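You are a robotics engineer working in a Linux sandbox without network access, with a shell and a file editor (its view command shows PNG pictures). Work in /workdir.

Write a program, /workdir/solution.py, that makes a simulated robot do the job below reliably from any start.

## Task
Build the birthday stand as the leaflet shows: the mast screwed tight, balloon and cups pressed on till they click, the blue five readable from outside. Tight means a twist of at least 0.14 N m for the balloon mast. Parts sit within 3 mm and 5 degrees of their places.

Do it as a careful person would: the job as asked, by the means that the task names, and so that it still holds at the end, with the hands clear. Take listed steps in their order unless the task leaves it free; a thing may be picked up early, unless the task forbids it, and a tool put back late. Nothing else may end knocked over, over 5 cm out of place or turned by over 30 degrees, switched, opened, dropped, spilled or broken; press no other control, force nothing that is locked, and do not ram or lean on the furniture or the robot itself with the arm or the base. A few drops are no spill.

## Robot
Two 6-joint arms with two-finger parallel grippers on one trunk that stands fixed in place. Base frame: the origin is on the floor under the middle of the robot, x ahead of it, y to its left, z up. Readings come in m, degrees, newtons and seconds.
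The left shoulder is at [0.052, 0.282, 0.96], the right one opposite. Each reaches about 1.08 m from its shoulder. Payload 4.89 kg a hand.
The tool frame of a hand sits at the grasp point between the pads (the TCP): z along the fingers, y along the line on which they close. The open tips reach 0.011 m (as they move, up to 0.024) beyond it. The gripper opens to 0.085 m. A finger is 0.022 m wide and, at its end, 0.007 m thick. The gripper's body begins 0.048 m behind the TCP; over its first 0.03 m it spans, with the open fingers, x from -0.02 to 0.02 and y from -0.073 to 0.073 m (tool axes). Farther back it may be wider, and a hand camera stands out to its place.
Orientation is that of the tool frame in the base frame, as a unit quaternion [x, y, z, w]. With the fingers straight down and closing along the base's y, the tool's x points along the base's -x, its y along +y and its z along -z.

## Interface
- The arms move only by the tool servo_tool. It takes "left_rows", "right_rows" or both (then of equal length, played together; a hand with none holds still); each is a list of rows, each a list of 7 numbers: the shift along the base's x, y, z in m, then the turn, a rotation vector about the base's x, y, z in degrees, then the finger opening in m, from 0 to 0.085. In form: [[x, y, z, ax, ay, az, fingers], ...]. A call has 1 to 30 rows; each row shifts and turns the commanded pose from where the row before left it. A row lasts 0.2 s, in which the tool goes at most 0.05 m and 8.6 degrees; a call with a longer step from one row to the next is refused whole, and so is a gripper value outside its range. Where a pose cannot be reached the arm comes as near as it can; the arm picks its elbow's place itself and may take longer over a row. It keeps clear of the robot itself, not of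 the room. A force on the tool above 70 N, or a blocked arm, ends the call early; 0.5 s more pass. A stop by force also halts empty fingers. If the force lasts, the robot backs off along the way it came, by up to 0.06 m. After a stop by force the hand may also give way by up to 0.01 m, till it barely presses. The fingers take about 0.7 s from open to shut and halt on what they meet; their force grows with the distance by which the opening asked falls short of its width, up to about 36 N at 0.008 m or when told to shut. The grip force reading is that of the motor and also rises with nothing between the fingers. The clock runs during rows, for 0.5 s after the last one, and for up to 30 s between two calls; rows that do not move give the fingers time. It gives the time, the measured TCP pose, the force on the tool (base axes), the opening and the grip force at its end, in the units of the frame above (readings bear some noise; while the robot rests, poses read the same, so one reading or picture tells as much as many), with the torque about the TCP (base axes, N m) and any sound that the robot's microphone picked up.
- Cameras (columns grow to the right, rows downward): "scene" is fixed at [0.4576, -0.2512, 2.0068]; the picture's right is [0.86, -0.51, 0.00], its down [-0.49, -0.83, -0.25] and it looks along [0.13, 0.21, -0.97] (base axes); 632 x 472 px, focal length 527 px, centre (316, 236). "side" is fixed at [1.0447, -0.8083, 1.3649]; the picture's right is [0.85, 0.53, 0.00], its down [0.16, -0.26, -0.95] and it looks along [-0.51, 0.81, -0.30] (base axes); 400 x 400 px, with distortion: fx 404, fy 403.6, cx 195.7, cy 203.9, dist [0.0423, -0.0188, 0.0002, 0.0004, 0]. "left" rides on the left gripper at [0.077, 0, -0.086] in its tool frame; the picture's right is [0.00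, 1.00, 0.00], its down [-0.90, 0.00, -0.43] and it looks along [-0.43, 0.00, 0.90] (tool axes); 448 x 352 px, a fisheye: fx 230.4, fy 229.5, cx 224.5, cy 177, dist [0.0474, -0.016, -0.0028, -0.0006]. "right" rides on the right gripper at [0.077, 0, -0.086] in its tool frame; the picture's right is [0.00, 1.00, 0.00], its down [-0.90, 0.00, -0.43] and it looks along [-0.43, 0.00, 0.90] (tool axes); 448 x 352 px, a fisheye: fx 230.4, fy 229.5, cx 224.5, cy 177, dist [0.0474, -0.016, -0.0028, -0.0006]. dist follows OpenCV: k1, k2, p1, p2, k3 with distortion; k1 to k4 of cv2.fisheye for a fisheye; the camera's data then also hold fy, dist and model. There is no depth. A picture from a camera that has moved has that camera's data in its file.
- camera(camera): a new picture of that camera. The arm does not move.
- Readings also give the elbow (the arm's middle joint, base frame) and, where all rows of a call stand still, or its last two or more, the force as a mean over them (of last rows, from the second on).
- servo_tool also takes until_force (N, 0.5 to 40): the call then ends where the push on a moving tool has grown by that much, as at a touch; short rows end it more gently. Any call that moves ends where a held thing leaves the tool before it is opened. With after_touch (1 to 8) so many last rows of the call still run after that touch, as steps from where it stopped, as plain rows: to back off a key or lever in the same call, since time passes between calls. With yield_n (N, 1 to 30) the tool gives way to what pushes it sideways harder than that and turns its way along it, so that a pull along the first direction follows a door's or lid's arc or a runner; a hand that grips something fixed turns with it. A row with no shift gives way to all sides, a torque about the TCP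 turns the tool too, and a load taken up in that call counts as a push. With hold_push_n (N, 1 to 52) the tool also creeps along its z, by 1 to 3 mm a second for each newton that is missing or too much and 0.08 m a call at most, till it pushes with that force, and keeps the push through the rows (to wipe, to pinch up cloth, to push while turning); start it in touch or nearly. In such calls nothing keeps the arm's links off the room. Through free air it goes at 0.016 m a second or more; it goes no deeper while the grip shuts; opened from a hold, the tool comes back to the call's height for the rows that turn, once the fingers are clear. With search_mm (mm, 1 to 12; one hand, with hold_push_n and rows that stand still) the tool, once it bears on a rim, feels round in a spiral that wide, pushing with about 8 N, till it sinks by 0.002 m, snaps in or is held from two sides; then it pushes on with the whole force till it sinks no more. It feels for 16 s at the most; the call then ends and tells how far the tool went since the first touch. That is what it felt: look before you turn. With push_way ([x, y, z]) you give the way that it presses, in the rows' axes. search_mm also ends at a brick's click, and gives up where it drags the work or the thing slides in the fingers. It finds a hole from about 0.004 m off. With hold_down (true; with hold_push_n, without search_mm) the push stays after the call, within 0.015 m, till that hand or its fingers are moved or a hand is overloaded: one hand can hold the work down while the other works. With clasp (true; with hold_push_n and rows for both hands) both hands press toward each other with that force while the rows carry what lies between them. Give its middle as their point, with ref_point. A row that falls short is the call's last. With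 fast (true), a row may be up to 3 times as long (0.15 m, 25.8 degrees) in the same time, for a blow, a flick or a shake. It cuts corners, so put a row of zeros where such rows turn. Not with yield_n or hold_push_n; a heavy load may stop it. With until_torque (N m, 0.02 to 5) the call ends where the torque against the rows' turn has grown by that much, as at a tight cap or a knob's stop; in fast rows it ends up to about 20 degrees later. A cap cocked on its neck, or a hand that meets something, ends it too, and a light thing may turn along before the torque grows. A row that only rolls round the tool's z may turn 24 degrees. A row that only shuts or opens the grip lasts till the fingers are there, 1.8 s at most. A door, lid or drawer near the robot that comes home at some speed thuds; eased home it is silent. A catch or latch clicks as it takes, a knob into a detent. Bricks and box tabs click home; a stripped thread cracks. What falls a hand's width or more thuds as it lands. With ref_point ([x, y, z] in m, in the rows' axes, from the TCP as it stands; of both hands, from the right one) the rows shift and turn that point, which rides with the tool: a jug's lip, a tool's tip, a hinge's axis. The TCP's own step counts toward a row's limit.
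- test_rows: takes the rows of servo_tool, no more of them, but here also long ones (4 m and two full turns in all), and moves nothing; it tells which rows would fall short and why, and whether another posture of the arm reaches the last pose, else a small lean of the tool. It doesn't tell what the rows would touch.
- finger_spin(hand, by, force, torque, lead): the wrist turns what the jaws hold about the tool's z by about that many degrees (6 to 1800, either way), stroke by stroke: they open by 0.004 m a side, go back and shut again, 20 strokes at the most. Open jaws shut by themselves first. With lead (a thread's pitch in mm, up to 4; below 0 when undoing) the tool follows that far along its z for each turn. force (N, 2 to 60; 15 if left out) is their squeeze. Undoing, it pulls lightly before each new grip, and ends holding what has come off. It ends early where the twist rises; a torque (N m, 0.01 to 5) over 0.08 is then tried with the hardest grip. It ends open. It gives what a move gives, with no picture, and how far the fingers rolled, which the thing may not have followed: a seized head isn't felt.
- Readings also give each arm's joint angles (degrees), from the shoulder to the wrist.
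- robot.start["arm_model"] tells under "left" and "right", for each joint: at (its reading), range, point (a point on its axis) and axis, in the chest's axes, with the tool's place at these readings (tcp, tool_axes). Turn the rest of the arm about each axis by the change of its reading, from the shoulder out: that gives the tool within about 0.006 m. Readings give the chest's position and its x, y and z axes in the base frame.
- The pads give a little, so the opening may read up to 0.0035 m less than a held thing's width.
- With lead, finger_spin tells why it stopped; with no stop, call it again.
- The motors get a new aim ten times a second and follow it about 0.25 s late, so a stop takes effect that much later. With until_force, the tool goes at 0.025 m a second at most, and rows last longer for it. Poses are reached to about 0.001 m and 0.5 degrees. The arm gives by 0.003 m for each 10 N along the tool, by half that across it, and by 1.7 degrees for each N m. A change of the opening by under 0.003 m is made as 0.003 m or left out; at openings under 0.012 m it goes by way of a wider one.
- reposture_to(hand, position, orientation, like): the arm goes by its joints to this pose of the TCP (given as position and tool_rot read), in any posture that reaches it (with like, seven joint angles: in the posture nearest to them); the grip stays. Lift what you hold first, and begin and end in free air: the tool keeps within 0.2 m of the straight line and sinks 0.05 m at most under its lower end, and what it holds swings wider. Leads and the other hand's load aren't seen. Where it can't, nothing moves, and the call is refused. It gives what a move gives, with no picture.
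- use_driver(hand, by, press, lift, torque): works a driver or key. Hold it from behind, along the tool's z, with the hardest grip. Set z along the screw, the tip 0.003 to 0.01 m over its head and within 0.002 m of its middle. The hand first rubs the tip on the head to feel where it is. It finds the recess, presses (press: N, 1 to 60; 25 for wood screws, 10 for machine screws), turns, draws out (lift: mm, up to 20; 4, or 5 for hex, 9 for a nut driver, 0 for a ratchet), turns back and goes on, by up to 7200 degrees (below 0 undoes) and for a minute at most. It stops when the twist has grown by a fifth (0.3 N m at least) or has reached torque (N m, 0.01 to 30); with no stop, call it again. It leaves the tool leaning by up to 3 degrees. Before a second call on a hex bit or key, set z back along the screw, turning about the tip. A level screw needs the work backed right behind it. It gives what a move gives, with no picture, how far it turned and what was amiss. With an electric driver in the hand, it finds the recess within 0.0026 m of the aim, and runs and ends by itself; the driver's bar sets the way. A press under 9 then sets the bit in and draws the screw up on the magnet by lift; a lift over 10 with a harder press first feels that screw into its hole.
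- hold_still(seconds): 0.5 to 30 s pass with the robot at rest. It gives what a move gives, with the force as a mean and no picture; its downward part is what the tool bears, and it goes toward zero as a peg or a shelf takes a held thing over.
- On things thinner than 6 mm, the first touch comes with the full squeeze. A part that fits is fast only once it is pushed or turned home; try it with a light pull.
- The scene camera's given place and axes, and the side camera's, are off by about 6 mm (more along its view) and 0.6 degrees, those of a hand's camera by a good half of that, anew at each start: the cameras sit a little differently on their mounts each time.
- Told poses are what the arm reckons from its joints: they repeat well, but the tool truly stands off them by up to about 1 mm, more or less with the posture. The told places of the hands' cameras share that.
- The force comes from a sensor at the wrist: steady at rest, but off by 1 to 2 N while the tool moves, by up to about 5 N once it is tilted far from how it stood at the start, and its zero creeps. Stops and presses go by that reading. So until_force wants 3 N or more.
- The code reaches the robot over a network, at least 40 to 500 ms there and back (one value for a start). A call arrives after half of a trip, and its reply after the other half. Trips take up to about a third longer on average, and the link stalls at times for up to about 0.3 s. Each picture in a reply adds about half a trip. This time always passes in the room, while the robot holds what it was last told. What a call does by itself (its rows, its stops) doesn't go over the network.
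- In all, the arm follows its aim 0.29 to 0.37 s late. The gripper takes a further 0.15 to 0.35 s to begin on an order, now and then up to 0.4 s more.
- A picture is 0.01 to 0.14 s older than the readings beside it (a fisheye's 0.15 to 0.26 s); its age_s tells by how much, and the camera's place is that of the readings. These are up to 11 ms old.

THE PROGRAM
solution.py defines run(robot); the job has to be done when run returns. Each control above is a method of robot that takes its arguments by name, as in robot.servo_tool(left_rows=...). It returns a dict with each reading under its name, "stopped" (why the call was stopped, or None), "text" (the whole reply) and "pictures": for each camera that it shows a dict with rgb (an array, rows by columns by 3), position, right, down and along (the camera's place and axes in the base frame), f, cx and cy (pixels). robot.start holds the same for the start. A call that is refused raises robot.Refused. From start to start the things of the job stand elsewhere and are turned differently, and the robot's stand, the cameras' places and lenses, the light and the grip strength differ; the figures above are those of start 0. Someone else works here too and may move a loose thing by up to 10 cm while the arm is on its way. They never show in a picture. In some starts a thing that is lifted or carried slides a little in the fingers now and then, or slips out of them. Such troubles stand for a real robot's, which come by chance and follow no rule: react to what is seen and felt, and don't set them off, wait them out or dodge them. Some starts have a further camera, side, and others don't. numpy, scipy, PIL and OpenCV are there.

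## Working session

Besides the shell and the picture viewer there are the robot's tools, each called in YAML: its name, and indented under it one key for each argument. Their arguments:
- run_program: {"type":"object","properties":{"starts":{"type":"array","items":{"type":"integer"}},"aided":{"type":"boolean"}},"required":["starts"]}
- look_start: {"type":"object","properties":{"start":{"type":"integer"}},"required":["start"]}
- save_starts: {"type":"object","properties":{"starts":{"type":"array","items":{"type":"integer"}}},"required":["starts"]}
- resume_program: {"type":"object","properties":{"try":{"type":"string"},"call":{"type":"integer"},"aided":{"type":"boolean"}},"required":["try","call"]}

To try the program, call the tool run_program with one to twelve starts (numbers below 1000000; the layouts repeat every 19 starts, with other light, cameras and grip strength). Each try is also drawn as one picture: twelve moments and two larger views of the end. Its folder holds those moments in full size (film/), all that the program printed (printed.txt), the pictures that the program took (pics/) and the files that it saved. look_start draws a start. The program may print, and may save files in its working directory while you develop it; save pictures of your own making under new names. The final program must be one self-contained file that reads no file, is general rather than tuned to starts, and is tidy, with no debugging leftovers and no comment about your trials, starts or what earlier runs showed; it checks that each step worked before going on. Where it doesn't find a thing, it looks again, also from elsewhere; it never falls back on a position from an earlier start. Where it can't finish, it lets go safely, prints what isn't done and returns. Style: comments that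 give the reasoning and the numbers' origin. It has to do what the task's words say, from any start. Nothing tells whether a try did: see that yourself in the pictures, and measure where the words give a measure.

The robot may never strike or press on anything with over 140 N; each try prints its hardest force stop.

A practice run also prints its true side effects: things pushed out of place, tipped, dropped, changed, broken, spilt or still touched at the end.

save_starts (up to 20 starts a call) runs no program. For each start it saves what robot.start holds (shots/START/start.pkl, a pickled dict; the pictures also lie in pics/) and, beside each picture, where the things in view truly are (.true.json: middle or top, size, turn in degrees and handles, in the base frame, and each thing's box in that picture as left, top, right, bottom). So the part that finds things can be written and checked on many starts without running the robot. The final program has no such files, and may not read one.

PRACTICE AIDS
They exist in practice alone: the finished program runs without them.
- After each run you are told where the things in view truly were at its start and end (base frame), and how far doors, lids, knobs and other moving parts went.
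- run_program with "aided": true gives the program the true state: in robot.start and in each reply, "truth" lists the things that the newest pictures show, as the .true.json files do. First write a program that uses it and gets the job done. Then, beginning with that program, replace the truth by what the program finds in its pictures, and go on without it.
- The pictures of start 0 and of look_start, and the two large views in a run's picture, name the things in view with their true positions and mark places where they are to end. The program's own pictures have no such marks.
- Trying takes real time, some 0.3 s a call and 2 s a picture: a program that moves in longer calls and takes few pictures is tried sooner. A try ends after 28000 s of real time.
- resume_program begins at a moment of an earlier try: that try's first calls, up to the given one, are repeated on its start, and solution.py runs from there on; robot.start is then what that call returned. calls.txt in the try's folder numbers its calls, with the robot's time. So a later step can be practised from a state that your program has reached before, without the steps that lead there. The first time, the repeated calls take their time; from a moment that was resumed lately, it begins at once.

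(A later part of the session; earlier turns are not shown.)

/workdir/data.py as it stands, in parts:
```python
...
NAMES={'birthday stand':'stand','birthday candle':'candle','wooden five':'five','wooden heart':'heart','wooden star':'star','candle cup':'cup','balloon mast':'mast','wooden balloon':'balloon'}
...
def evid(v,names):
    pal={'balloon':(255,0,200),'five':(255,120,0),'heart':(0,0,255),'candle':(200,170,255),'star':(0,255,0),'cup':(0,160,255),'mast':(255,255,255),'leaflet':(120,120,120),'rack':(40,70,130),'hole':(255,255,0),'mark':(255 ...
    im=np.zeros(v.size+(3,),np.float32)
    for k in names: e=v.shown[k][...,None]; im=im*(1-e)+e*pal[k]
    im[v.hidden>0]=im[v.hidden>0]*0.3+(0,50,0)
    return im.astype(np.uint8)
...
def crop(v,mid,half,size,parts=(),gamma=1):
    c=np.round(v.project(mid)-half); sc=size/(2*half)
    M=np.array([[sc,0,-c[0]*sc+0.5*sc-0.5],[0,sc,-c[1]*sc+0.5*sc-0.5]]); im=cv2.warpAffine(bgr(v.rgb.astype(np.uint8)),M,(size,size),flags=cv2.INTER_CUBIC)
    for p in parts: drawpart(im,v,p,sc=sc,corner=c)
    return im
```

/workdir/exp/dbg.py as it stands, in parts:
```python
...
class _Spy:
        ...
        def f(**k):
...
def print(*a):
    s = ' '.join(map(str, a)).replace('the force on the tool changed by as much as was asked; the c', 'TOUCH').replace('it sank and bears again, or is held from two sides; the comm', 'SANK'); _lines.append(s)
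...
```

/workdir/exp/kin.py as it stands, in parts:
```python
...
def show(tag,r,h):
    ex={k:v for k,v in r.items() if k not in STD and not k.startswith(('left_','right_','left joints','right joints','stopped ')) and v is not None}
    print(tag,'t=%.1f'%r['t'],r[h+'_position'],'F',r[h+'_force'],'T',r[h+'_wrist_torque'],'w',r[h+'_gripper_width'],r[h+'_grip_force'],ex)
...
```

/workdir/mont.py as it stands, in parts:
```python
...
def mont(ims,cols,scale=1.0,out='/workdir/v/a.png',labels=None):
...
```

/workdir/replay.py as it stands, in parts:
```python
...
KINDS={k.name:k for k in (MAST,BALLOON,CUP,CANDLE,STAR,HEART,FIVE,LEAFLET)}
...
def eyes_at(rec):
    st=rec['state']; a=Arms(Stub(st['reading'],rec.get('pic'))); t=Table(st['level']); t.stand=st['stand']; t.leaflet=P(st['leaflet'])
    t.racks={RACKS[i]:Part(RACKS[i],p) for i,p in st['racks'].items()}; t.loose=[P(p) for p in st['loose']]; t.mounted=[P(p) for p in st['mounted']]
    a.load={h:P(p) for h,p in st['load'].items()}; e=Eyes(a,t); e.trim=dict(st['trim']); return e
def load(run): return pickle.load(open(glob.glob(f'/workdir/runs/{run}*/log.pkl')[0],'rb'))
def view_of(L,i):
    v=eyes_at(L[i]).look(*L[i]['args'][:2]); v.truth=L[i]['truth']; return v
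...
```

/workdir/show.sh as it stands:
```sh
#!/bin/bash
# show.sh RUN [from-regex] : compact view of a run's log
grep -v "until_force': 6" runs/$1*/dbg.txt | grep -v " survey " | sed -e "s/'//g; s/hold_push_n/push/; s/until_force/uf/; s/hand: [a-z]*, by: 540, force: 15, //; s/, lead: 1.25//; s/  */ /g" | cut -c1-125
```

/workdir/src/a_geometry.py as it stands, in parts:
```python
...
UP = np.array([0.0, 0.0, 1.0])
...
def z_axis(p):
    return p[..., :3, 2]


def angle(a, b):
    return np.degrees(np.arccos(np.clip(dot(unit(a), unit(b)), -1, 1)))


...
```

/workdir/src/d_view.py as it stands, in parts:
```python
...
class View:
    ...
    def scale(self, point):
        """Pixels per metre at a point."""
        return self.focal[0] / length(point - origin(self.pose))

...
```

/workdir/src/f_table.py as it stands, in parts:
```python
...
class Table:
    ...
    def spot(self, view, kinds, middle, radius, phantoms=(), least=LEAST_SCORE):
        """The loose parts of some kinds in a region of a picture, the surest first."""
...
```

run_program:
  starts: [27,28,29,25]
  aided: true

```text
start 27: the program ran to its end; ended at 3262 s after 1723 calls; force stops 0; side effects: none; picture: runs/025_start27/film.png
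truly, at the start (base frame, m): birthday stand middle [0.622, -0.047, 0.989], turned -51.0 degrees; birthday candle middle [0.391, 0.056, 1.021], turned -45.0 degrees; birthday candle middle [0.431, 0.095, 1.021], turned -45.0 degrees; birthday candle middle [0.47, 0.135, 1.021], turned -45.0 degrees; birthday candle middle [0.51, 0.175, 1.021], turned -45.0 degrees; birthday candle middle [0.549, 0.214, 1.021], turned -45.0 degrees; wooden five middle [0.862, -0.064, 1.004], turned 9.0 degrees; wooden heart middle [0.712, -0.232, 1.003], turned -38.0 degrees; wooden star middle [0.743, -0.193, 1.004], turned -38.0 degrees; candle cup middle [0.402, -0.017, 0.985], turned 126.0 degrees; candle cup middle [0.802, 0.057, 0.985], turned -76.0 degrees; candle cup middle [0.49, 0.249, 0.985], turned -161.0 degrees; candle cup middle [0.315, 0.045, 0.985], turned -174.0 degrees; candle cup middle [0.609, 0.338, 0.985], turned 1.0 degrees; balloon mast middle [0.705, 0.166, 0.982], turned 164.0 degrees; wooden balloon middle [0.902, -0.175, 0.989], turned -152.0 degrees
truly, at the end (base frame, m): birthday stand middle [0.618, -0.049, 0.989], turned -53.0 degrees; birthday candle middle [0.588, 0.038, 1.044], turned -131.0 degrees; birthday candle middle [0.526, -0.051, 1.044], turned 112.0 degrees; birthday candle middle [0.691, 0.007, 1.044], turned 52.0 degrees; birthday candle middle [0.561, 0.088, 0.999], turned 6.0 degrees; birthday candle middle [0.693, -0.101, 1.044], turned -171.0 degrees; wooden five middle [0.686, -0.241, 1.003], turned 155.0 degrees; wooden heart middle [0.692, 0.127, 0.976], turned 42.0 degrees; wooden star middle [0.71, -0.046, 1.01], turned -89.0 degrees; candle cup middle [0.526, -0.051, 0.998], turned -68.0 degrees; candle cup middle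 [0.691, 0.007, 0.998], turned 18.0 degrees; candle cup middle [0.588, 0.038, 0.997], turned -115.0 degrees; candle cup middle [0.694, -0.101, 0.998], turned 126.0 degrees; candle cup middle [0.591, -0.136, 1.009], turned 87.0 degrees; balloon mast middle [0.618, -0.049, 1.052], turned 118.0 degrees; wooden balloon middle [0.898, -0.01, 0.989], turned -33.0 degrees
42 retries; Not done: balloon, cup, heart, five, candle. ; real 1855

start 28: the program ran to its end; ended at 905 s after 385 calls; force stops 0; side effects: none; picture: runs/025_start28/film.png
truly, at the start (base frame, m): birthday stand middle [0.636, -0.038, 0.989], turned -47.0 degrees; birthday candle middle [0.413, 0.046, 1.021], turned -42.0 degrees; birthday candle middle [0.45, 0.088, 1.021], turned -42.0 degrees; birthday candle middle [0.488, 0.13, 1.021], turned -42.0 degrees; birthday candle middle [0.525, 0.172, 1.021], turned -42.0 degrees; birthday candle middle [0.562, 0.214, 1.021], turned -42.0 degrees; wooden five middle [0.898, -0.202, 1.004], turned 82.0 degrees; wooden heart middle [0.778, -0.17, 1.003], turned -46.0 degrees; wooden star middle [0.814, -0.135, 1.004], turned -46.0 degrees; candle cup middle [0.378, 0.122, 0.985], turned 36.0 degrees; candle cup middle [0.459, 0.195, 0.985], turned -11.0 degrees; candle cup middle [0.467, -0.09, 0.985], turned -161.0 degrees; candle cup middle [0.356, 0.01, 0.985], turned 71.0 degrees; candle cup middle [0.628, 0.256, 0.985], turned -179.0 degrees; balloon mast middle [0.787, -0.268, 0.982], turned 162.0 degrees; wooden balloon middle [0.886, -0.099, 0.989], turned 157.0 degrees
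truly, at the end (base frame, m): birthday stand middle [0.636, -0.038, 0.989], turned -47.0 degrees; birthday candle middle [0.413, 0.046, 1.021], turned -42.0 degrees; birthday candle middle [0.45, 0.088, 1.021], turned -42.0 degrees; birthday candle middle [0.488, 0.13, 1.021], turned -42.0 degrees; birthday candle middle [0.525, 0.172, 1.021], turned -42.0 degrees; birthday candle middle [0.562, 0.214, 1.021], turned -42.0 degrees; wooden five middle [0.898, -0.202, 1.004], turned 82.0 degrees; wooden heart middle [0.778, -0.17, 1.003], turned -46.0 degrees; wooden star middle [0.814, -0.135, 1.004], turned -46.0 degrees; candle cup middle [0.378, 0.122, 0.985], turned 36.0 degrees; candle cup middle [0.459, 0.195, 0.985], turned -11.0 degrees; candle cup middle [0.467, -0.09, 0.985], turned -161.0 degrees; candle cup middle [0.356, 0.01, 0.985], turned 71.0 degrees; candle cup middle [0.628, 0.256, 0.985], turned -179.0 degrees; balloon mast middle [0.651, -0.075, 1.052], turned -47.0 degrees; wooden balloon middle [0.886, -0.099, 0.989], turned 157.0 degrees
7 retries; Not done: mast, balloon, cup, cup, cup, cup, cup, star, heart, five, candle, candle, candle, candle, candle. ; real 545

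start 29: the program ran to its end; ended at 4266 s after 2043 calls; force stops 0; side effects: bd cup1 on the floor; picture: runs/025_start29/film.png
truly, at the start (base frame, m): birthday stand middle [0.645, -0.027, 0.989], turned -51.0 degrees; birthday candle middle [0.391, 0.056, 1.021], turned -45.0 degrees; birthday candle middle [0.431, 0.095, 1.021], turned -45.0 degrees; birthday candle middle [0.47, 0.135, 1.021], turned -45.0 degrees; birthday candle middle [0.51, 0.175, 1.021], turned -45.0 degrees; birthday candle middle [0.549, 0.214, 1.021], turned -45.0 degrees; wooden five middle [0.513, -0.115, 1.004], turned 137.0 degrees; wooden heart middle [0.721, -0.217, 1.003], turned -50.0 degrees; wooden star middle [0.759, -0.185, 1.004], turned -50.0 degrees; candle cup middle [0.379, 0.124, 0.985], turned -135.0 degrees; candle cup middle [0.442, -0.063, 0.985], turned -174.0 degrees; candle cup middle [0.633, 0.234, 0.985], turned -85.0 degrees; candle cup middle [0.47, 0.218, 0.985], turned -173.0 degrees; candle cup middle [0.683, 0.191, 0.985], turned -12.0 degrees; balloon mast middle [0.873, -0.284, 0.982], turned -146.0 degrees; wooden balloon middle [0.867, -0.125, 0.989], turned 47.0 degrees
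truly, at the end (base frame, m): birthday stand middle [0.643, -0.029, 0.989], turned -53.0 degrees; birthday candle middle [0.717, 0.026, 1.044], turned -68.0 degrees; birthday candle middle [0.613, 0.058, 1.044], turned -96.0 degrees; birthday candle middle [0.718, -0.082, 1.027], turned 74.0 degrees; birthday candle middle [0.551, -0.032, 1.027], turned -19.0 degrees; birthday candle middle [0.655, -0.069, 1.003], turned 141.0 degrees; wooden five middle [0.569, -0.085, 1.015], turned -53.0 degrees; wooden heart middle [0.733, -0.134, 0.976], turned -49.0 degrees; wooden star middle [0.818, -0.138, 0.976], turned 14.0 degrees; candle cup middle [0.759, -0.083, 0.984], turned -94.0 degrees; candle cup middle [0.389, 0.476, 0.014], turned 147.0 degrees; candle cup middle [0.613, 0.058, 0.998], turned -22.0 degrees; candle cup middle [0.614, -0.118, 1.011], turned 54.0 degrees; candle cup middle [0.717, 0.026, 0.997], turned -41.0 degrees; balloon mast middle [0.643, -0.029, 1.052], turned 163.0 degrees; wooden balloon middle [0.643, -0.029, 1.123], turned -179.0 degrees
49 retries; Not done: cup, cup, cup, star, heart, candle. ; real 2418

start 25: the program ran to its end; ended at 5428 s after 2506 calls; force stops 0; side effects: bd five on the floor; bd balloon on the floor; picture: runs/025_start25/film.png
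truly, at the start (base frame, m): birthday stand middle [0.635, -0.03, 0.989], turned -45.0 degrees; birthday candle middle [0.408, 0.042, 1.021], turned -42.0 degrees; birthday candle middle [0.445, 0.084, 1.021], turned -42.0 degrees; birthday candle middle [0.482, 0.126, 1.021], turned -42.0 degrees; birthday candle middle [0.52, 0.168, 1.021], turned -42.0 degrees; birthday candle middle [0.557, 0.209, 1.021], turned -42.0 degrees; wooden five middle [0.574, -0.18, 1.004], turned -2.0 degrees; wooden heart middle [0.723, -0.237, 1.003], turned -50.0 degrees; wooden star middle [0.761, -0.205, 1.004], turned -50.0 degrees; candle cup middle [0.691, 0.15, 0.985], turned -145.0 degrees; candle cup middle [0.567, 0.3, 0.985], turned 91.0 degrees; candle cup middle [0.609, 0.21, 0.989], turned -31.0 degrees; candle cup middle [0.39, -0.02, 0.985], turned -87.0 degrees; candle cup middle [0.752, 0.079, 0.985], turned -88.0 degrees; balloon mast middle [0.908, -0.014, 0.982], turned 68.0 degrees; wooden balloon middle [0.876, -0.128, 0.989], turned 22.0 degrees
truly, at the end (base frame, m): birthday stand middle [0.628, -0.016, 0.989], turned -49.0 degrees; birthday candle middle [0.708, -0.062, 1.044], turned -67.0 degrees; birthday candle middle [0.622, -0.065, 1.002], turned 56.0 degrees; birthday candle middle [0.698, 0.044, 1.044], turned -50.0 degrees; birthday candle middle [0.536, -0.023, 1.027], turned 167.0 degrees; birthday candle middle [0.593, 0.069, 1.044], turned -26.0 degrees; wooden five middle [0.351, -0.375, 0.006], turned -160.0 degrees; wooden heart middle [0.782, 0.091, 0.976], turned 121.0 degrees; wooden star middle [0.763, -0.025, 0.976], turned 153.0 degrees; candle cup middle [0.593, 0.069, 0.997], turned -167.0 degrees; candle cup middle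 [0.707, -0.064, 0.998], turned -163.0 degrees; candle cup middle [0.618, 0.221, 0.984], turned -36.0 degrees; candle cup middle [0.607, -0.106, 0.998], turned 152.0 degrees; candle cup middle [0.698, 0.044, 0.997], turned -76.0 degrees; balloon mast middle [0.628, -0.016, 1.052], turned -73.0 degrees; wooden balloon middle [0.341, -0.48, 0.019], turned -61.0 degrees
48 retries; Not done: balloon, cup, star, heart, five, candle. ; real 2919
```

```bash
cd /workdir
cat > show2.sh <<'E'
#!/bin/bash
./show.sh $1 | grep -E "Trying|DROPPED|SKIPPED|MOUNTED|locate|confirm|PRESSED" | sed -e 's/Trying again/T/; s/ yaw.*//' | cut -c1-90
E
chmod +x show2.sh; ./show2.sh 025_start28; ./show2.sh 025_start27 | head -125
```

```text
 #40 confirm mast 0.43 err [ 6.5 -4.8 0.3] tilt 97.0/97
 #45 locate 0.77 err [ 0.8 -2. 0.5] tilt 96.8/97
DROPPED mast at [ 0.6708 -0.0443 1.1767] share 0.58
T: dropped.
 #81 confirm mast 0.69 err [ 1.5 -1.5 0.3] tilt 97.0/97
 #86 locate 0.78 err [ 1. -1.3 0.6] tilt 96.4/97
T: the left arm was stopped on its way: stopped in row 29 (left hand): the held thing left
T: the mast is not where it was seen.
T: no mast is to be seen.
T: no mast is to be seen.
T: no mast is to be seen.
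T: no mast is to be seen.
SKIPPED mast
 #40 confirm mast 0.51 err [3.5 1.9 0.7] tilt 97.0/97
 #45 locate 0.72 err [-0.7 1. 0.9] tilt 97.0/97
DROPPED mast at [ 0.6215 -0.0453 1.097 ] share 1.06
T: dropped.
 #73 confirm mast 0.56 err [ 2.3 -1.5 1.7] tilt 97.0/97
 #77 locate 0.70 err [0.7 0.9 0.9] tilt 97.0/97
MOUNTED mast felt True
 #129 confirm balloon 0.85 err [-1.5 1.2 1.9] tilt 79.0/79
 #134 locate 0.67 err [-1.6 1.5 1.9] tilt 79.0/79
DROPPED balloon at [ 0.8829 -0.1346 1.0955] share 0.12
T: dropped.
 #154 confirm balloon 0.87 err [-2.3 0.4 1.9] tilt 79.0/79
T: no clear way to take the balloon.
 #170 confirm balloon 0.76 err [ 1.2 -6. 1.9] tilt 79.0/79
T: no clear way to take the balloon.
 #185 confirm balloon 0.75 err [ 1.4 -6.1 1.9] tilt 79.0/79
T: no clear way to take the balloon.
 #200 confirm balloon 0.74 err [-0.4 -5.8 1.9] tilt 79.0/79
T: no clear way to take the balloon.
 #214 confirm balloon 0.75 err [ 1. -6.3 1.9] tilt 79.0/79
T: no clear way to take the balloon.
 #228 confirm balloon 0.82 err [-4.6 -1.6 1.9] tilt 79.0/79
T: no clear way to take the balloon.
SKIPPED balloon
 #246 confirm cup 0.75 err [0.5 0.5 0.5] tilt 0.0/0
 #251 locate 0.71 err [-0.4 0.8 1.2] tilt 0.2/0
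DROPPED cup at [ 0.7313 -0.0977 1.1434] share 0.82
T: dropped.
 #284 confirm cup 0.77 err [-1.8 1. 0.5] tilt 0.0/0
 #289 locate 0.63 err [-2. -1.6 5.3] tilt 4.9/0
 #337 PRESSED cup off 2.4
T: the cup is not home.
 #345 confirm cup 0.73 err [-0.5 -4.4 8.5] tilt 0.0/5
 #349 locate 0.78 err [-0.7 1.3 2. ] tilt 6.2/5
MOUNTED cup felt True
 #389 confirm cup 0.80 err [1.2 2.1 0.5] tilt 0.0/0
 #394 locate 0.73 err [1.3 2.6 0.4] tilt 0.1/0
DROPPED cup at [0.7037 0.0045 1.0724] share 0.50
T: dropped.
 #415 confirm cup 0.71 err [0.3 1.3 0.5] tilt 0.0/0
 #419 locate 0.57 err [0.3 1.5 0.6] tilt 0.2/0
MOUNTED cup felt True
 #458 confirm cup 0.79 err [0.4 2. 0.5] tilt 0.0/0
 #462 locate 0.76 err [-0.5 1.5 1.3] tilt 0.1/0
MOUNTED cup felt True
 #503 confirm cup 0.70 err [0.3 2.3 0.5] tilt 0.0/0
 #507 locate 0.66 err [0.3 2.2 0.5] tilt 0.2/0
MOUNTED cup felt True
 #547 confirm cup 0.73 err [0.1 0.4 0.8] tilt 58.0/62
 #550 confirm cup 0.56 err [-0.5 1.3 1.5] tilt 0.0/62
 #555 locate 0.36 err [-0.2 0.5 1. ] tilt 0.1/62
T: the cup did not find its seat.
T: the cup did not find its seat.
T: the cup did not find its seat.
T: the cup did not find its seat.
 #647 confirm cup 0.72 err [ 0.9 -2.2 1.5] tilt 0.0/62
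 #652 locate 0.57 err [ 0.9 1.6 -1.9] tilt 5.4/62
 #705 PRESSED cup off 3.9
T: the cup is not home.
 #713 confirm cup 0.45 err [0.4 3.8 3.5] tilt 0.0/70
 #717 locate 0.41 err [2. 2.5 3.1] tilt 0.2/70
T: the grip on the cup missed.
 #732 confirm cup 0.44 err [-1.9 2.7 3.5] tilt 0.0/71
 #736 locate 0.36 err [-0.4 1.3 3.5] tilt 0.1/71
T: the grip on the cup missed.
SKIPPED cup
 #750 confirm star 0.75 err [0.1 0.4 0.3] tilt 0.0/0
 #756 locate 0.71 err [-0.1 0.3 0.3] tilt 0.3/0
DROPPED star at [ 0.7228 -0.0884 1.1151] share 0.59
T: dropped.
 #779 confirm star 0.54 err [ 19.1 2.4 -25.7] tilt 0.0/0
 #783 locate 0.69 err [0.6 0.6 0.2] tilt 0.5/0
MOUNTED star felt True
 #818 confirm heart 0.74 err [ 0.1 1.1 -0.2] tilt 0.0/0
 #822 locate 0.71 err [-0.3 0.4 0.5] tilt 0.3/0
DROPPED heart at [0.6588 0.0363 1.1373] share 0.75
T: dropped.
T: the heart is not where it was seen.
T: no heart is to be seen.
T: no heart is to be seen.
T: no heart is to be seen.
T: no heart is to be seen.
T: no heart is to be seen.
SKIPPED heart
 #1132 confirm five 0.79 err [-0.5 0.9 0.3] tilt 0.0/0
 #1137 locate 0.78 err [-0.4 0.8 0.6] tilt 0.6/0
DROPPED five at [ 0.6296 -0.1253 1.276 ] share 0.14
T: dropped.
 #1164 confirm five 0.56 err [ 2.5 8. -7.7] tilt 90.0/96
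T: the two views of the five disagree.
 #1176 confirm five 0.56 err [ 2.7 7.9 -7.7] tilt 90.0/96
T: the two views of the five disagree.
 #1188 confirm five 0.60 err [-2.4 -5.1 -7.7] tilt 90.0/96
T: no clear way to take the five.
 #1196 confirm five 0.46 err [ 4.4 8.1 -7.7] tilt 90.0/96
T: no clear way to take the five.
 #1204 confirm five 0.44 err [-2.2 -2.3 -7.7] tilt 90.0/96
T: no clear way to take the five.
 #1213 confirm five 0.59 err [ 4.8 10. -7.7] tilt 90.0/96
T: no clear way to take the five.
SKIPPED five
 #1222 confirm candle 0.78 err [-0.7 0.9 0.3] tilt 0.0/0
 #1226 locate 0.72 err [-0.7 0.6 0. ] tilt 0.2/0
DROPPED candle at [0.5586 0.1231 1.1198] share 0.17
T: dropped.
 #1248 confirm candle 0.72 err [-0.3 -0.2 0.3] tilt 0.0/0
 #1253 locate 0.69 err [-0.4 1.1 0.1] tilt 0.1/0
MOUNTED candle felt True
 #1291 confirm candle 0.77 err [0.7 2. 0.3] tilt 0.0/0
 #1296 locate 0.71 err [0.6 1. 0. ] tilt 0.4/0
MOUNTED candle felt True
 #1333 confirm candle 0.78 err [-0.5 0. 0.3] tilt 0.0/0
 #1337 locate 0.74 err [-0.7 0.5 0.5] tilt 0.2/0
DROPPED candle at [0.5057 0.0381 1.1877] share 0.39
T: dropped.
 #1360 confirm candle 0.60 err [ 0.6 -0. 0.3] tilt 0.0/0
 #1365 locate 0.64 err [0.6 0.8 0.6] tilt 0.5/0
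MOUNTED candle felt True
 #1398 confirm candle 0.77 err [-1. 0.8 0.3] tilt 0.0/0
 #1403 locate 0.72 err [-1.1 1.1 0.3] tilt 0.3/0
MOUNTED candle felt True
 #1440 confirm candle 0.43 err [ 21. -16.1 -22.2] tilt 90.0/84
T: no clear way to get at the candle.
T: the candle is not where it was seen.
T: no candle is to be seen.
```

```bash
cd /workdir; for r in 025_start29 025_start25; do ./show2.sh $r | awk '/DROPPED/{on=1} /MOUNTED|SKIPPED/{if(on)print; on=0} on' | grep -v "T: dropped" | sed 's/ err / /; s/confirm/c/; s/locate/L/; s/T: the /T:/' | cut -c1-60 | paste -sd'|' | sed 's/|DROPPED/\nDROPPED/g' | cut -c1-700; done
```

```text
DROPPED mast at [ 0.6441 -0.0269 1.0961] share 1.09| #79 c mast 0.47 [13.2 0. -6.6] tilt 97.0/90| #83 L 0.73 [0.6 0.1 0.9] tilt 90.0/90|T:right arm was stopped on its way: stopped in row 10 (right| #114 c mast 0.65 [-0.7 -1. 2.4] tilt 97.0/98| #118 L 0.67 [-0.1 0.6 1.9] tilt 97.9/98|MOUNTED mast felt True
DROPPED balloon at [ 0.8253 -0.1187 1.0811] share 0.18| #198 c balloon 0.81 [-1.1 -1.8 1.5] tilt 79.0/79| #203 L 0.70 [-0.4 -2. 1.1] tilt 78.9/79|MOUNTED balloon felt True
DROPPED cup at [ 0.6752 -0.0643 1.2112] share 0.50| #269 c cup 0.67 [-2. -1.7 0.2] tilt 0.0/180| #275 L 0.71 [-0.1 -0.6 -2.7] tilt 2.6/180| #324 PRESSED cup off 13.3|T:cup is not home.| #332 c cup 0.92 [-0.2 -2.9 0.2] tilt 0.0/180| #338 L 0.79 [-1.1 -0.6 -3.6] tilt 1.9/180|T:cup did not find its seat.|T:cup did not find its seat.|T:cup did not find its seat.|T:cup did not find its seat.| #439 c cup 0.78 | #443 c cup 0.58 | #448 L 0.51 
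DROPPED cup at [ 0.7304 -0.1093 1.1299] share 0.74|SKIPPED cup
DROPPED star at [ 0.7456 -0.1436 1.1228] share 0.18|T:star is not where it was seen.|T: no star is to be seen.|T: no star is to be seen.|SKIPPED star
DROPPED heart at [ 0.7174 -0.1662 1.1119] share 0.18|T:heart is not where it was seen.|T: no heart is to be seen.|T: no heart is to be seen.|T: no heart is to be seen.|T: no heart is to be seen.|T: no heart is to be seen.|SKIPPED heart
DROPPED five at [ 0.5443 -0.0483 1.1059] share 0.21| #1529 c five 0.57 [ 0.3 0.4 -0.1] tilt 90.0/90| #1534 L 0.56 [-0.4 0. 0.7] tilt 90.5/90|MOUNTED five felt True
DROPPED candle at [0.5878 0.0399 1.1904] share 0.33| #1620 c candle 0.61 [-1.4 0.4 -0.1] tilt 0.0/0| #1624 c candle 0.74 [-0.2 -0.6 -0.1] tilt 0.0/0| #1630 L 0.64 [-0.2 -0. 0.7] tilt 0.0/0|MOUNTED candle felt True
DROPPED candle at [0.5725 0.1678 1.1385] share 0.16| #1738 c candle 0.69 [-0.9 -0.6 -0.1] tilt 0.0/0| #1743 L 0.67 [-1. 0.4 -0. ] tilt 0.3/0|MOUNTED candle felt True
DROPPED mast at [ 0.6347 -0.0288 1.0949] share 0.88| #72 c mast 0.64 [ 2.4 -4.1 -0.1] tilt 97.0/97| #76 L 0.73 [ 0.4 -1. 0.1] tilt 97.0/97| #134 PRESSED mast off 1.6|T:mast was not yet tight.|MOUNTED mast felt True
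DROPPED balloon at [ 0.7272 -0.1323 1.2688] share 0.26|T: no balloon is to be seen.|T: no balloon is to be seen.|T: no balloon is to be seen.|T: no balloon is to be seen.|T: no balloon is to be seen.|T: no balloon is to be seen.|SKIPPED balloon
DROPPED cup at [ 0.6981 -0.0709 1.1252] share 0.78| #609 c cup 0.83 [ 0.1 0.2 -0.3] tilt 0.0/0| #614 L 0.76 [0.4 1.3 0.8] tilt 0.2/0|MOUNTED cup felt True
DROPPED cup at [0.6726 0.1373 1.0537] share 0.21| #721 c cup 0.83 [ 1.1 1.1 -1.3] tilt 0.0/0| #726 L 0.80 [-0.1 1.1 -0.3] tilt 0.2/0|MOUNTED cup felt True
DROPPED star at [ 0.7191 -0.0239 1.0891] share 0.95|T:star is not where it was seen.|T: no star is to be seen.|T: no star is to be seen.|T: no star is to be seen.|T: no star is to be seen.|T: no star is to be seen.|SKIPPED star
DROPPED heart at [ 0.6891 -0.0266 1.1834] share 0.44|T: no heart is to be seen.|T: no heart is to be seen.|T: no heart is to be seen.|T: no heart is to be seen.|T: no heart is to be seen.|T: no heart is to be seen.|SKIPPED heart
DROPPED five at [ 0.5692 -0.1168 1.0899] share 0.42| #1743 c five 0.65 [-0.4 1.6 -0.5] tilt 90.0/90|T: no clear way to take the five.|T:five is not where it was seen.|T: no five is to be seen.|T: no five is to be seen.|T: no five is to be seen.|T: no five is to be seen.|SKIPPED five
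DROPPED candle at [ 0.698 -0.0774 1.1617] share 0.84| #2051 c candle 0.77 [-1.5 2.7 -0.5] tilt 0.0/0| #2056 L 0.72 [-1.5 0.1 -0.5] tilt 0.1/0|MOUNTED candle felt True
DROPPED candle at [0.5744 0.1574 1.1482] share 0.22| #2160 c candle 0.75 [-10.2 19.9 -13.5] tilt 0.0/0| #2165 L 0.68 [ 0.9 -0.1 2.4] tilt 0.3/0|MOUNTED candle felt True
```

```bash
cd /workdir && cat > /tmp/t20.py <<'E'
"""t20.py RUN:n:kind ... -> picture + evidence crop round the true odd part in the first look at/after call n"""
import sys; sys.path[:0]=['/workdir']
from replay import *
Ls={}; ims=[]
for arg in sys.argv[1:]:
    run,n,kind,*cam=arg.split(':'); L=Ls.setdefault(run,None) or load(run); Ls[run]=L; K=KINDS[kind]
    for i,r in enumerate(L):
        if r['what']=='look' and r['n']>=int(n) and 'pic' in r and (not cam or (r['args'][0]=='scene')==(cam[0]=='s')):
            T=[t for t in r['truth'] if NAMES.get(t['name'])==kind]
            T=[t for t in T if t['tilt']>20] or T
            if T: break
    v=view_of(L,i); t=T[0]; c=np.array(t['centre']); half=1.8*K.radius*v.scale(c)
    import copy; w=copy.copy(v); w.rgb=evid(v,[kind])[...,::-1].astype(np.float32)
    e=eyes_at(r); f=e.table.spot(v,[K],c,K.radius+0.02,least=0.1)
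    print(arg,r['n'],r['args'][0],c,t['tilt'],[(round(p.score,2),round(float(angle(z_axis(p.pose),UP)))) for p in f])
    ims+=[crop(v,c,half,190,f[:1]),crop(w,c,half,190)]
mont(ims,8,1)
E
python3 /tmp/t20.py 025_start28:100:mast:s 025_start28:100:mast:h 025_start27:835:heart:s 025_start27:835:heart:h 025_start29:1000:star:s 025_start29:1000:star:h 025_start29:1300:heart:s 025_start29:1300:heart:h 025_start25:1100:star:s 025_start25:1100:star:h 025_start25:1500:heart:s 025_start25:1500:heart:h 025_start29:265:cup:h 025_start29:272:cup:h 025_start27:548:cup:h 025_start27:553:cup:h
```

```text
025_start28:100:mast:s 111 scene [ 0.651 -0.075  1.052] 0 []
025_start28:100:mast:h 114 right [ 0.651 -0.075  1.052] 0 []
025_start27:835:heart:s 848 scene [0.692 0.127 0.976] 90 [(np.float64(0.46), 0)]
025_start27:835:heart:h 852 left [0.692 0.127 0.976] 90 [(np.float64(0.29), 0)]
025_start29:1000:star:s 1002 scene [ 0.818 -0.138  0.976] 90 []
025_start29:1000:star:h 1007 left [ 0.818 -0.138  0.976] 90 []
025_start29:1300:heart:s 1303 scene [ 0.733 -0.134  0.976] 90 []
025_start29:1300:heart:h 1306 right [ 0.733 -0.134  0.976] 90 []
025_start25:1100:star:s 1116 scene [ 0.763 -0.025  0.976] 90 []
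025_start25:1100:star:h 1100 right [ 0.763 -0.025  0.976] 90 []
025_start25:1500:heart:s 1522 scene [0.782 0.091 0.976] 90 []
025_start25:1500:heart:h 1502 right [0.782 0.091 0.976] 90 []
025_start29:265:cup:h 267 right [ 0.731 -0.047  1.011] 180 [(np.float64(0.67), 0)]
025_start29:272:cup:h 273 right [ 0.731 -0.047  1.011] 180 [(np.float64(0.84), 0)]
025_start27:548:cup:h 548 right [ 0.844 -0.112  0.984] 62 [(np.float64(0.56), 0)]
025_start27:553:cup:h 553 right [ 0.844 -0.112  0.984] 62 [(np.float64(0.54), 0)]
```

View /workdir/v/a.png

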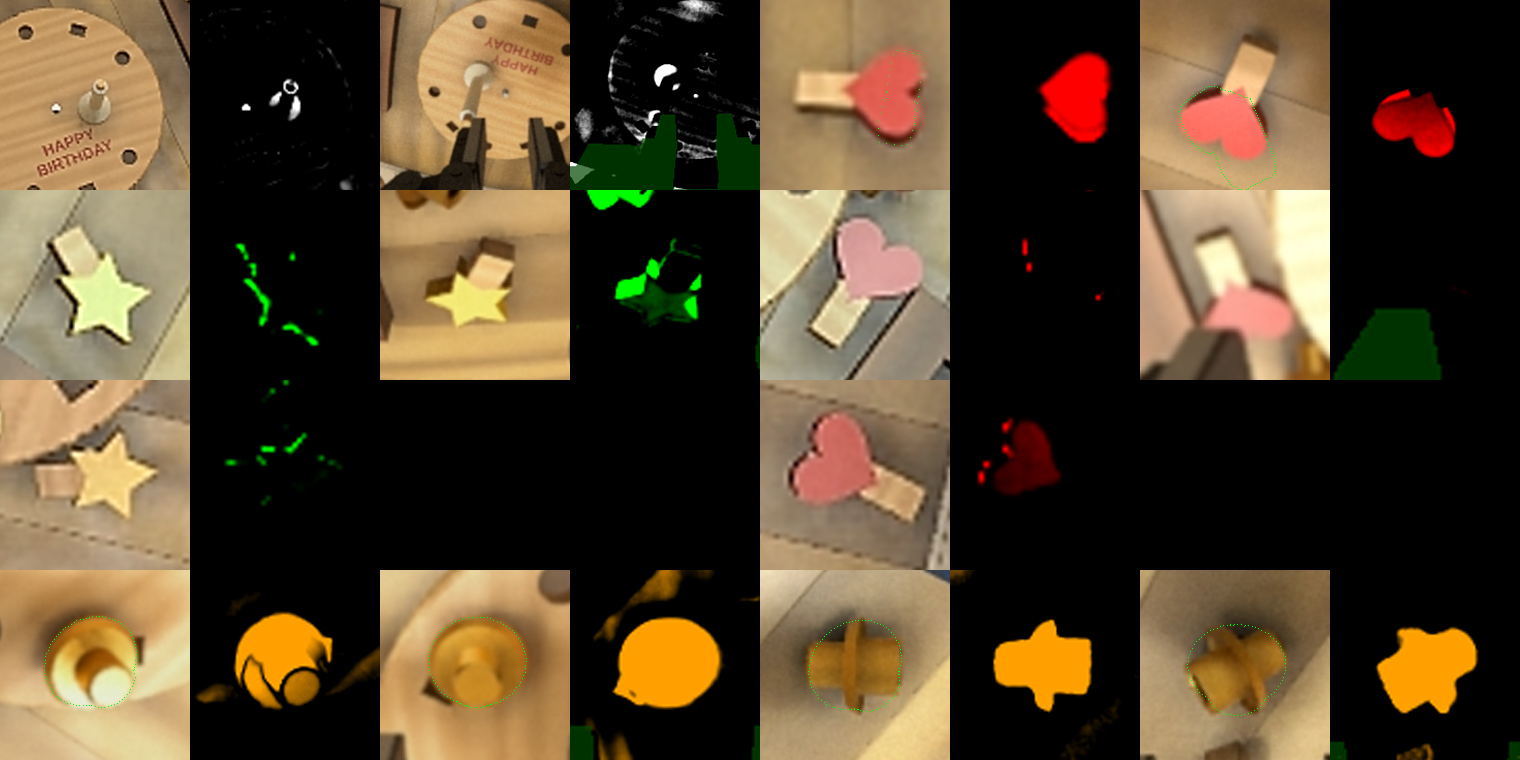

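```bash
cd /workdir && cat > /tmp/t21.py <<'E'
"""t21.py RUN kind from to : true track of a kind + scene crops"""
import sys; sys.path[:0]=['/workdir']
from replay import *
L=load(sys.argv[1]); kind=sys.argv[2]; last=None; ims=[]
for i,r in enumerate(L):
    if r['what']=='look' and int(sys.argv[3])<=r['n']<=int(sys.argv[4]) and 'pic' in r:
        T=[(t['centre'],t['yaw'],t['tilt']) for t in r['truth'] if NAMES.get(t['name'])==kind]
        T=[t for t in T if t[2]>20] or T[:1]
        if r['args'][0]=='scene':
            if T!=last: print(r['n'],T)
            if T!=last and len(ims)<4: ims.append(cv2.resize(bgr(r['pic'])[60:,100:],None,fx=0.72,fy=0.72))
            last=T
mont(ims,4,1)
E
python3 /tmp/t21.py 025_start27 balloon 140 240;  python3 /tmp/t21.py 025_start25 five 1700 1800; grep -A8 "#1743 confirm" runs/025_start25/dbg.txt | cut -c1-200;  grep -A12 "#154 confirm" runs/025_start27/dbg.txt | cut -c1-150
```

```text
147 [([0.923, -0.03, 0.989], -60.0, 79)]
164 [([0.915, -0.026, 0.989], -40.0, 79)]
240 [([0.898, -0.01, 0.989], -33.0, 79)]
1711 [([0.574, -0.18, 1.004], -2.0, 0)]
1737 [([0.527, -0.144, 0.976], -77.0, 90)]
1752 [([0.351, -0.375, 0.006], -160.0, 90)]
 #1743 confirm five 0.65 err [-0.4  1.6 -0.5] tilt 90.0/90 yaw -77/-77.0
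   bearing 0.6
   #1748 t3849 l {'until_force': 4} p[ 0.5253 -0.1426  1.0057] F[-0.3, -0.6, 0.8] w0.0  TOUCH 
   #1749 t3855 l {'hold_push_n': 4} p[ 0.5113 -0.1793  1.0057] F[0.2, 1.0, 3.1] w0.0   
   #1750 t3856 l {} p[ 0.5108 -0.1799  1.034 ] F[-0.8, -0.6, -0.4] w0.0 thud  
Trying again: no clear way to take the five.
#1753 t3861 survey cup89 fiv65 can81 can80 can77 can76 can71 2 stand [0.3 1.8] 0.1
Trying again: the five is not where it was seen.
#1761 t3878 survey cup89 can80 can78 can78 can77 can72 2 stand [0.3 1.8] 0.1
 #154 confirm balloon 0.87 err [-2.3  0.4  1.9] tilt 79.0/79 yaw -114/-60.0
   bearing -0.7
   #160 t369 l {'until_force': 4} p[ 0.9028 -0.0292  1.0298] F[0.0, -0.4, 0.0] w0.0  TOUCH 
   #161 t374 l {'hold_push_n': 4} p[ 0.8658 -0.0143  1.0067] F[-0.1, -0.8, -0.4] w0.0   
Trying again: no clear way to take the balloon.
#165 t380 survey bal72 cup84 cup81 cup81 cup80 cup79 sta68 hea76 fiv78 can74 can68 can64 can62 can60 2 stand [0.1 1.3] 0.4
 #170 confirm balloon 0.76 err [ 1.2 -6.   1.9] tilt 79.0/79 yaw 178/-40.0
   bearing -0.8
   #175 t411 l {'until_force': 4} p[ 0.8934 -0.024   1.029 ] F[-0.2, -0.5, -0.5] w0.0  TOUCH 
   #176 t416 l {'hold_push_n': 4} p[ 0.8556 -0.0096  0.9944] F[0.3, -0.5, -0.9] w0.0   
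Trying again: no clear way to take the balloon.
#180 t422 survey bal76 cup83 cup83 cup81 cup79 cup79 sta70 hea75 fiv77 can74 can65 can65 can63 can60 2 stand [0.1 1.3] 0.4
 #185 confirm balloon 0.75 err [ 1.4 -6.1  1.9] tilt 79.0/79 yaw 178/-40.0
```

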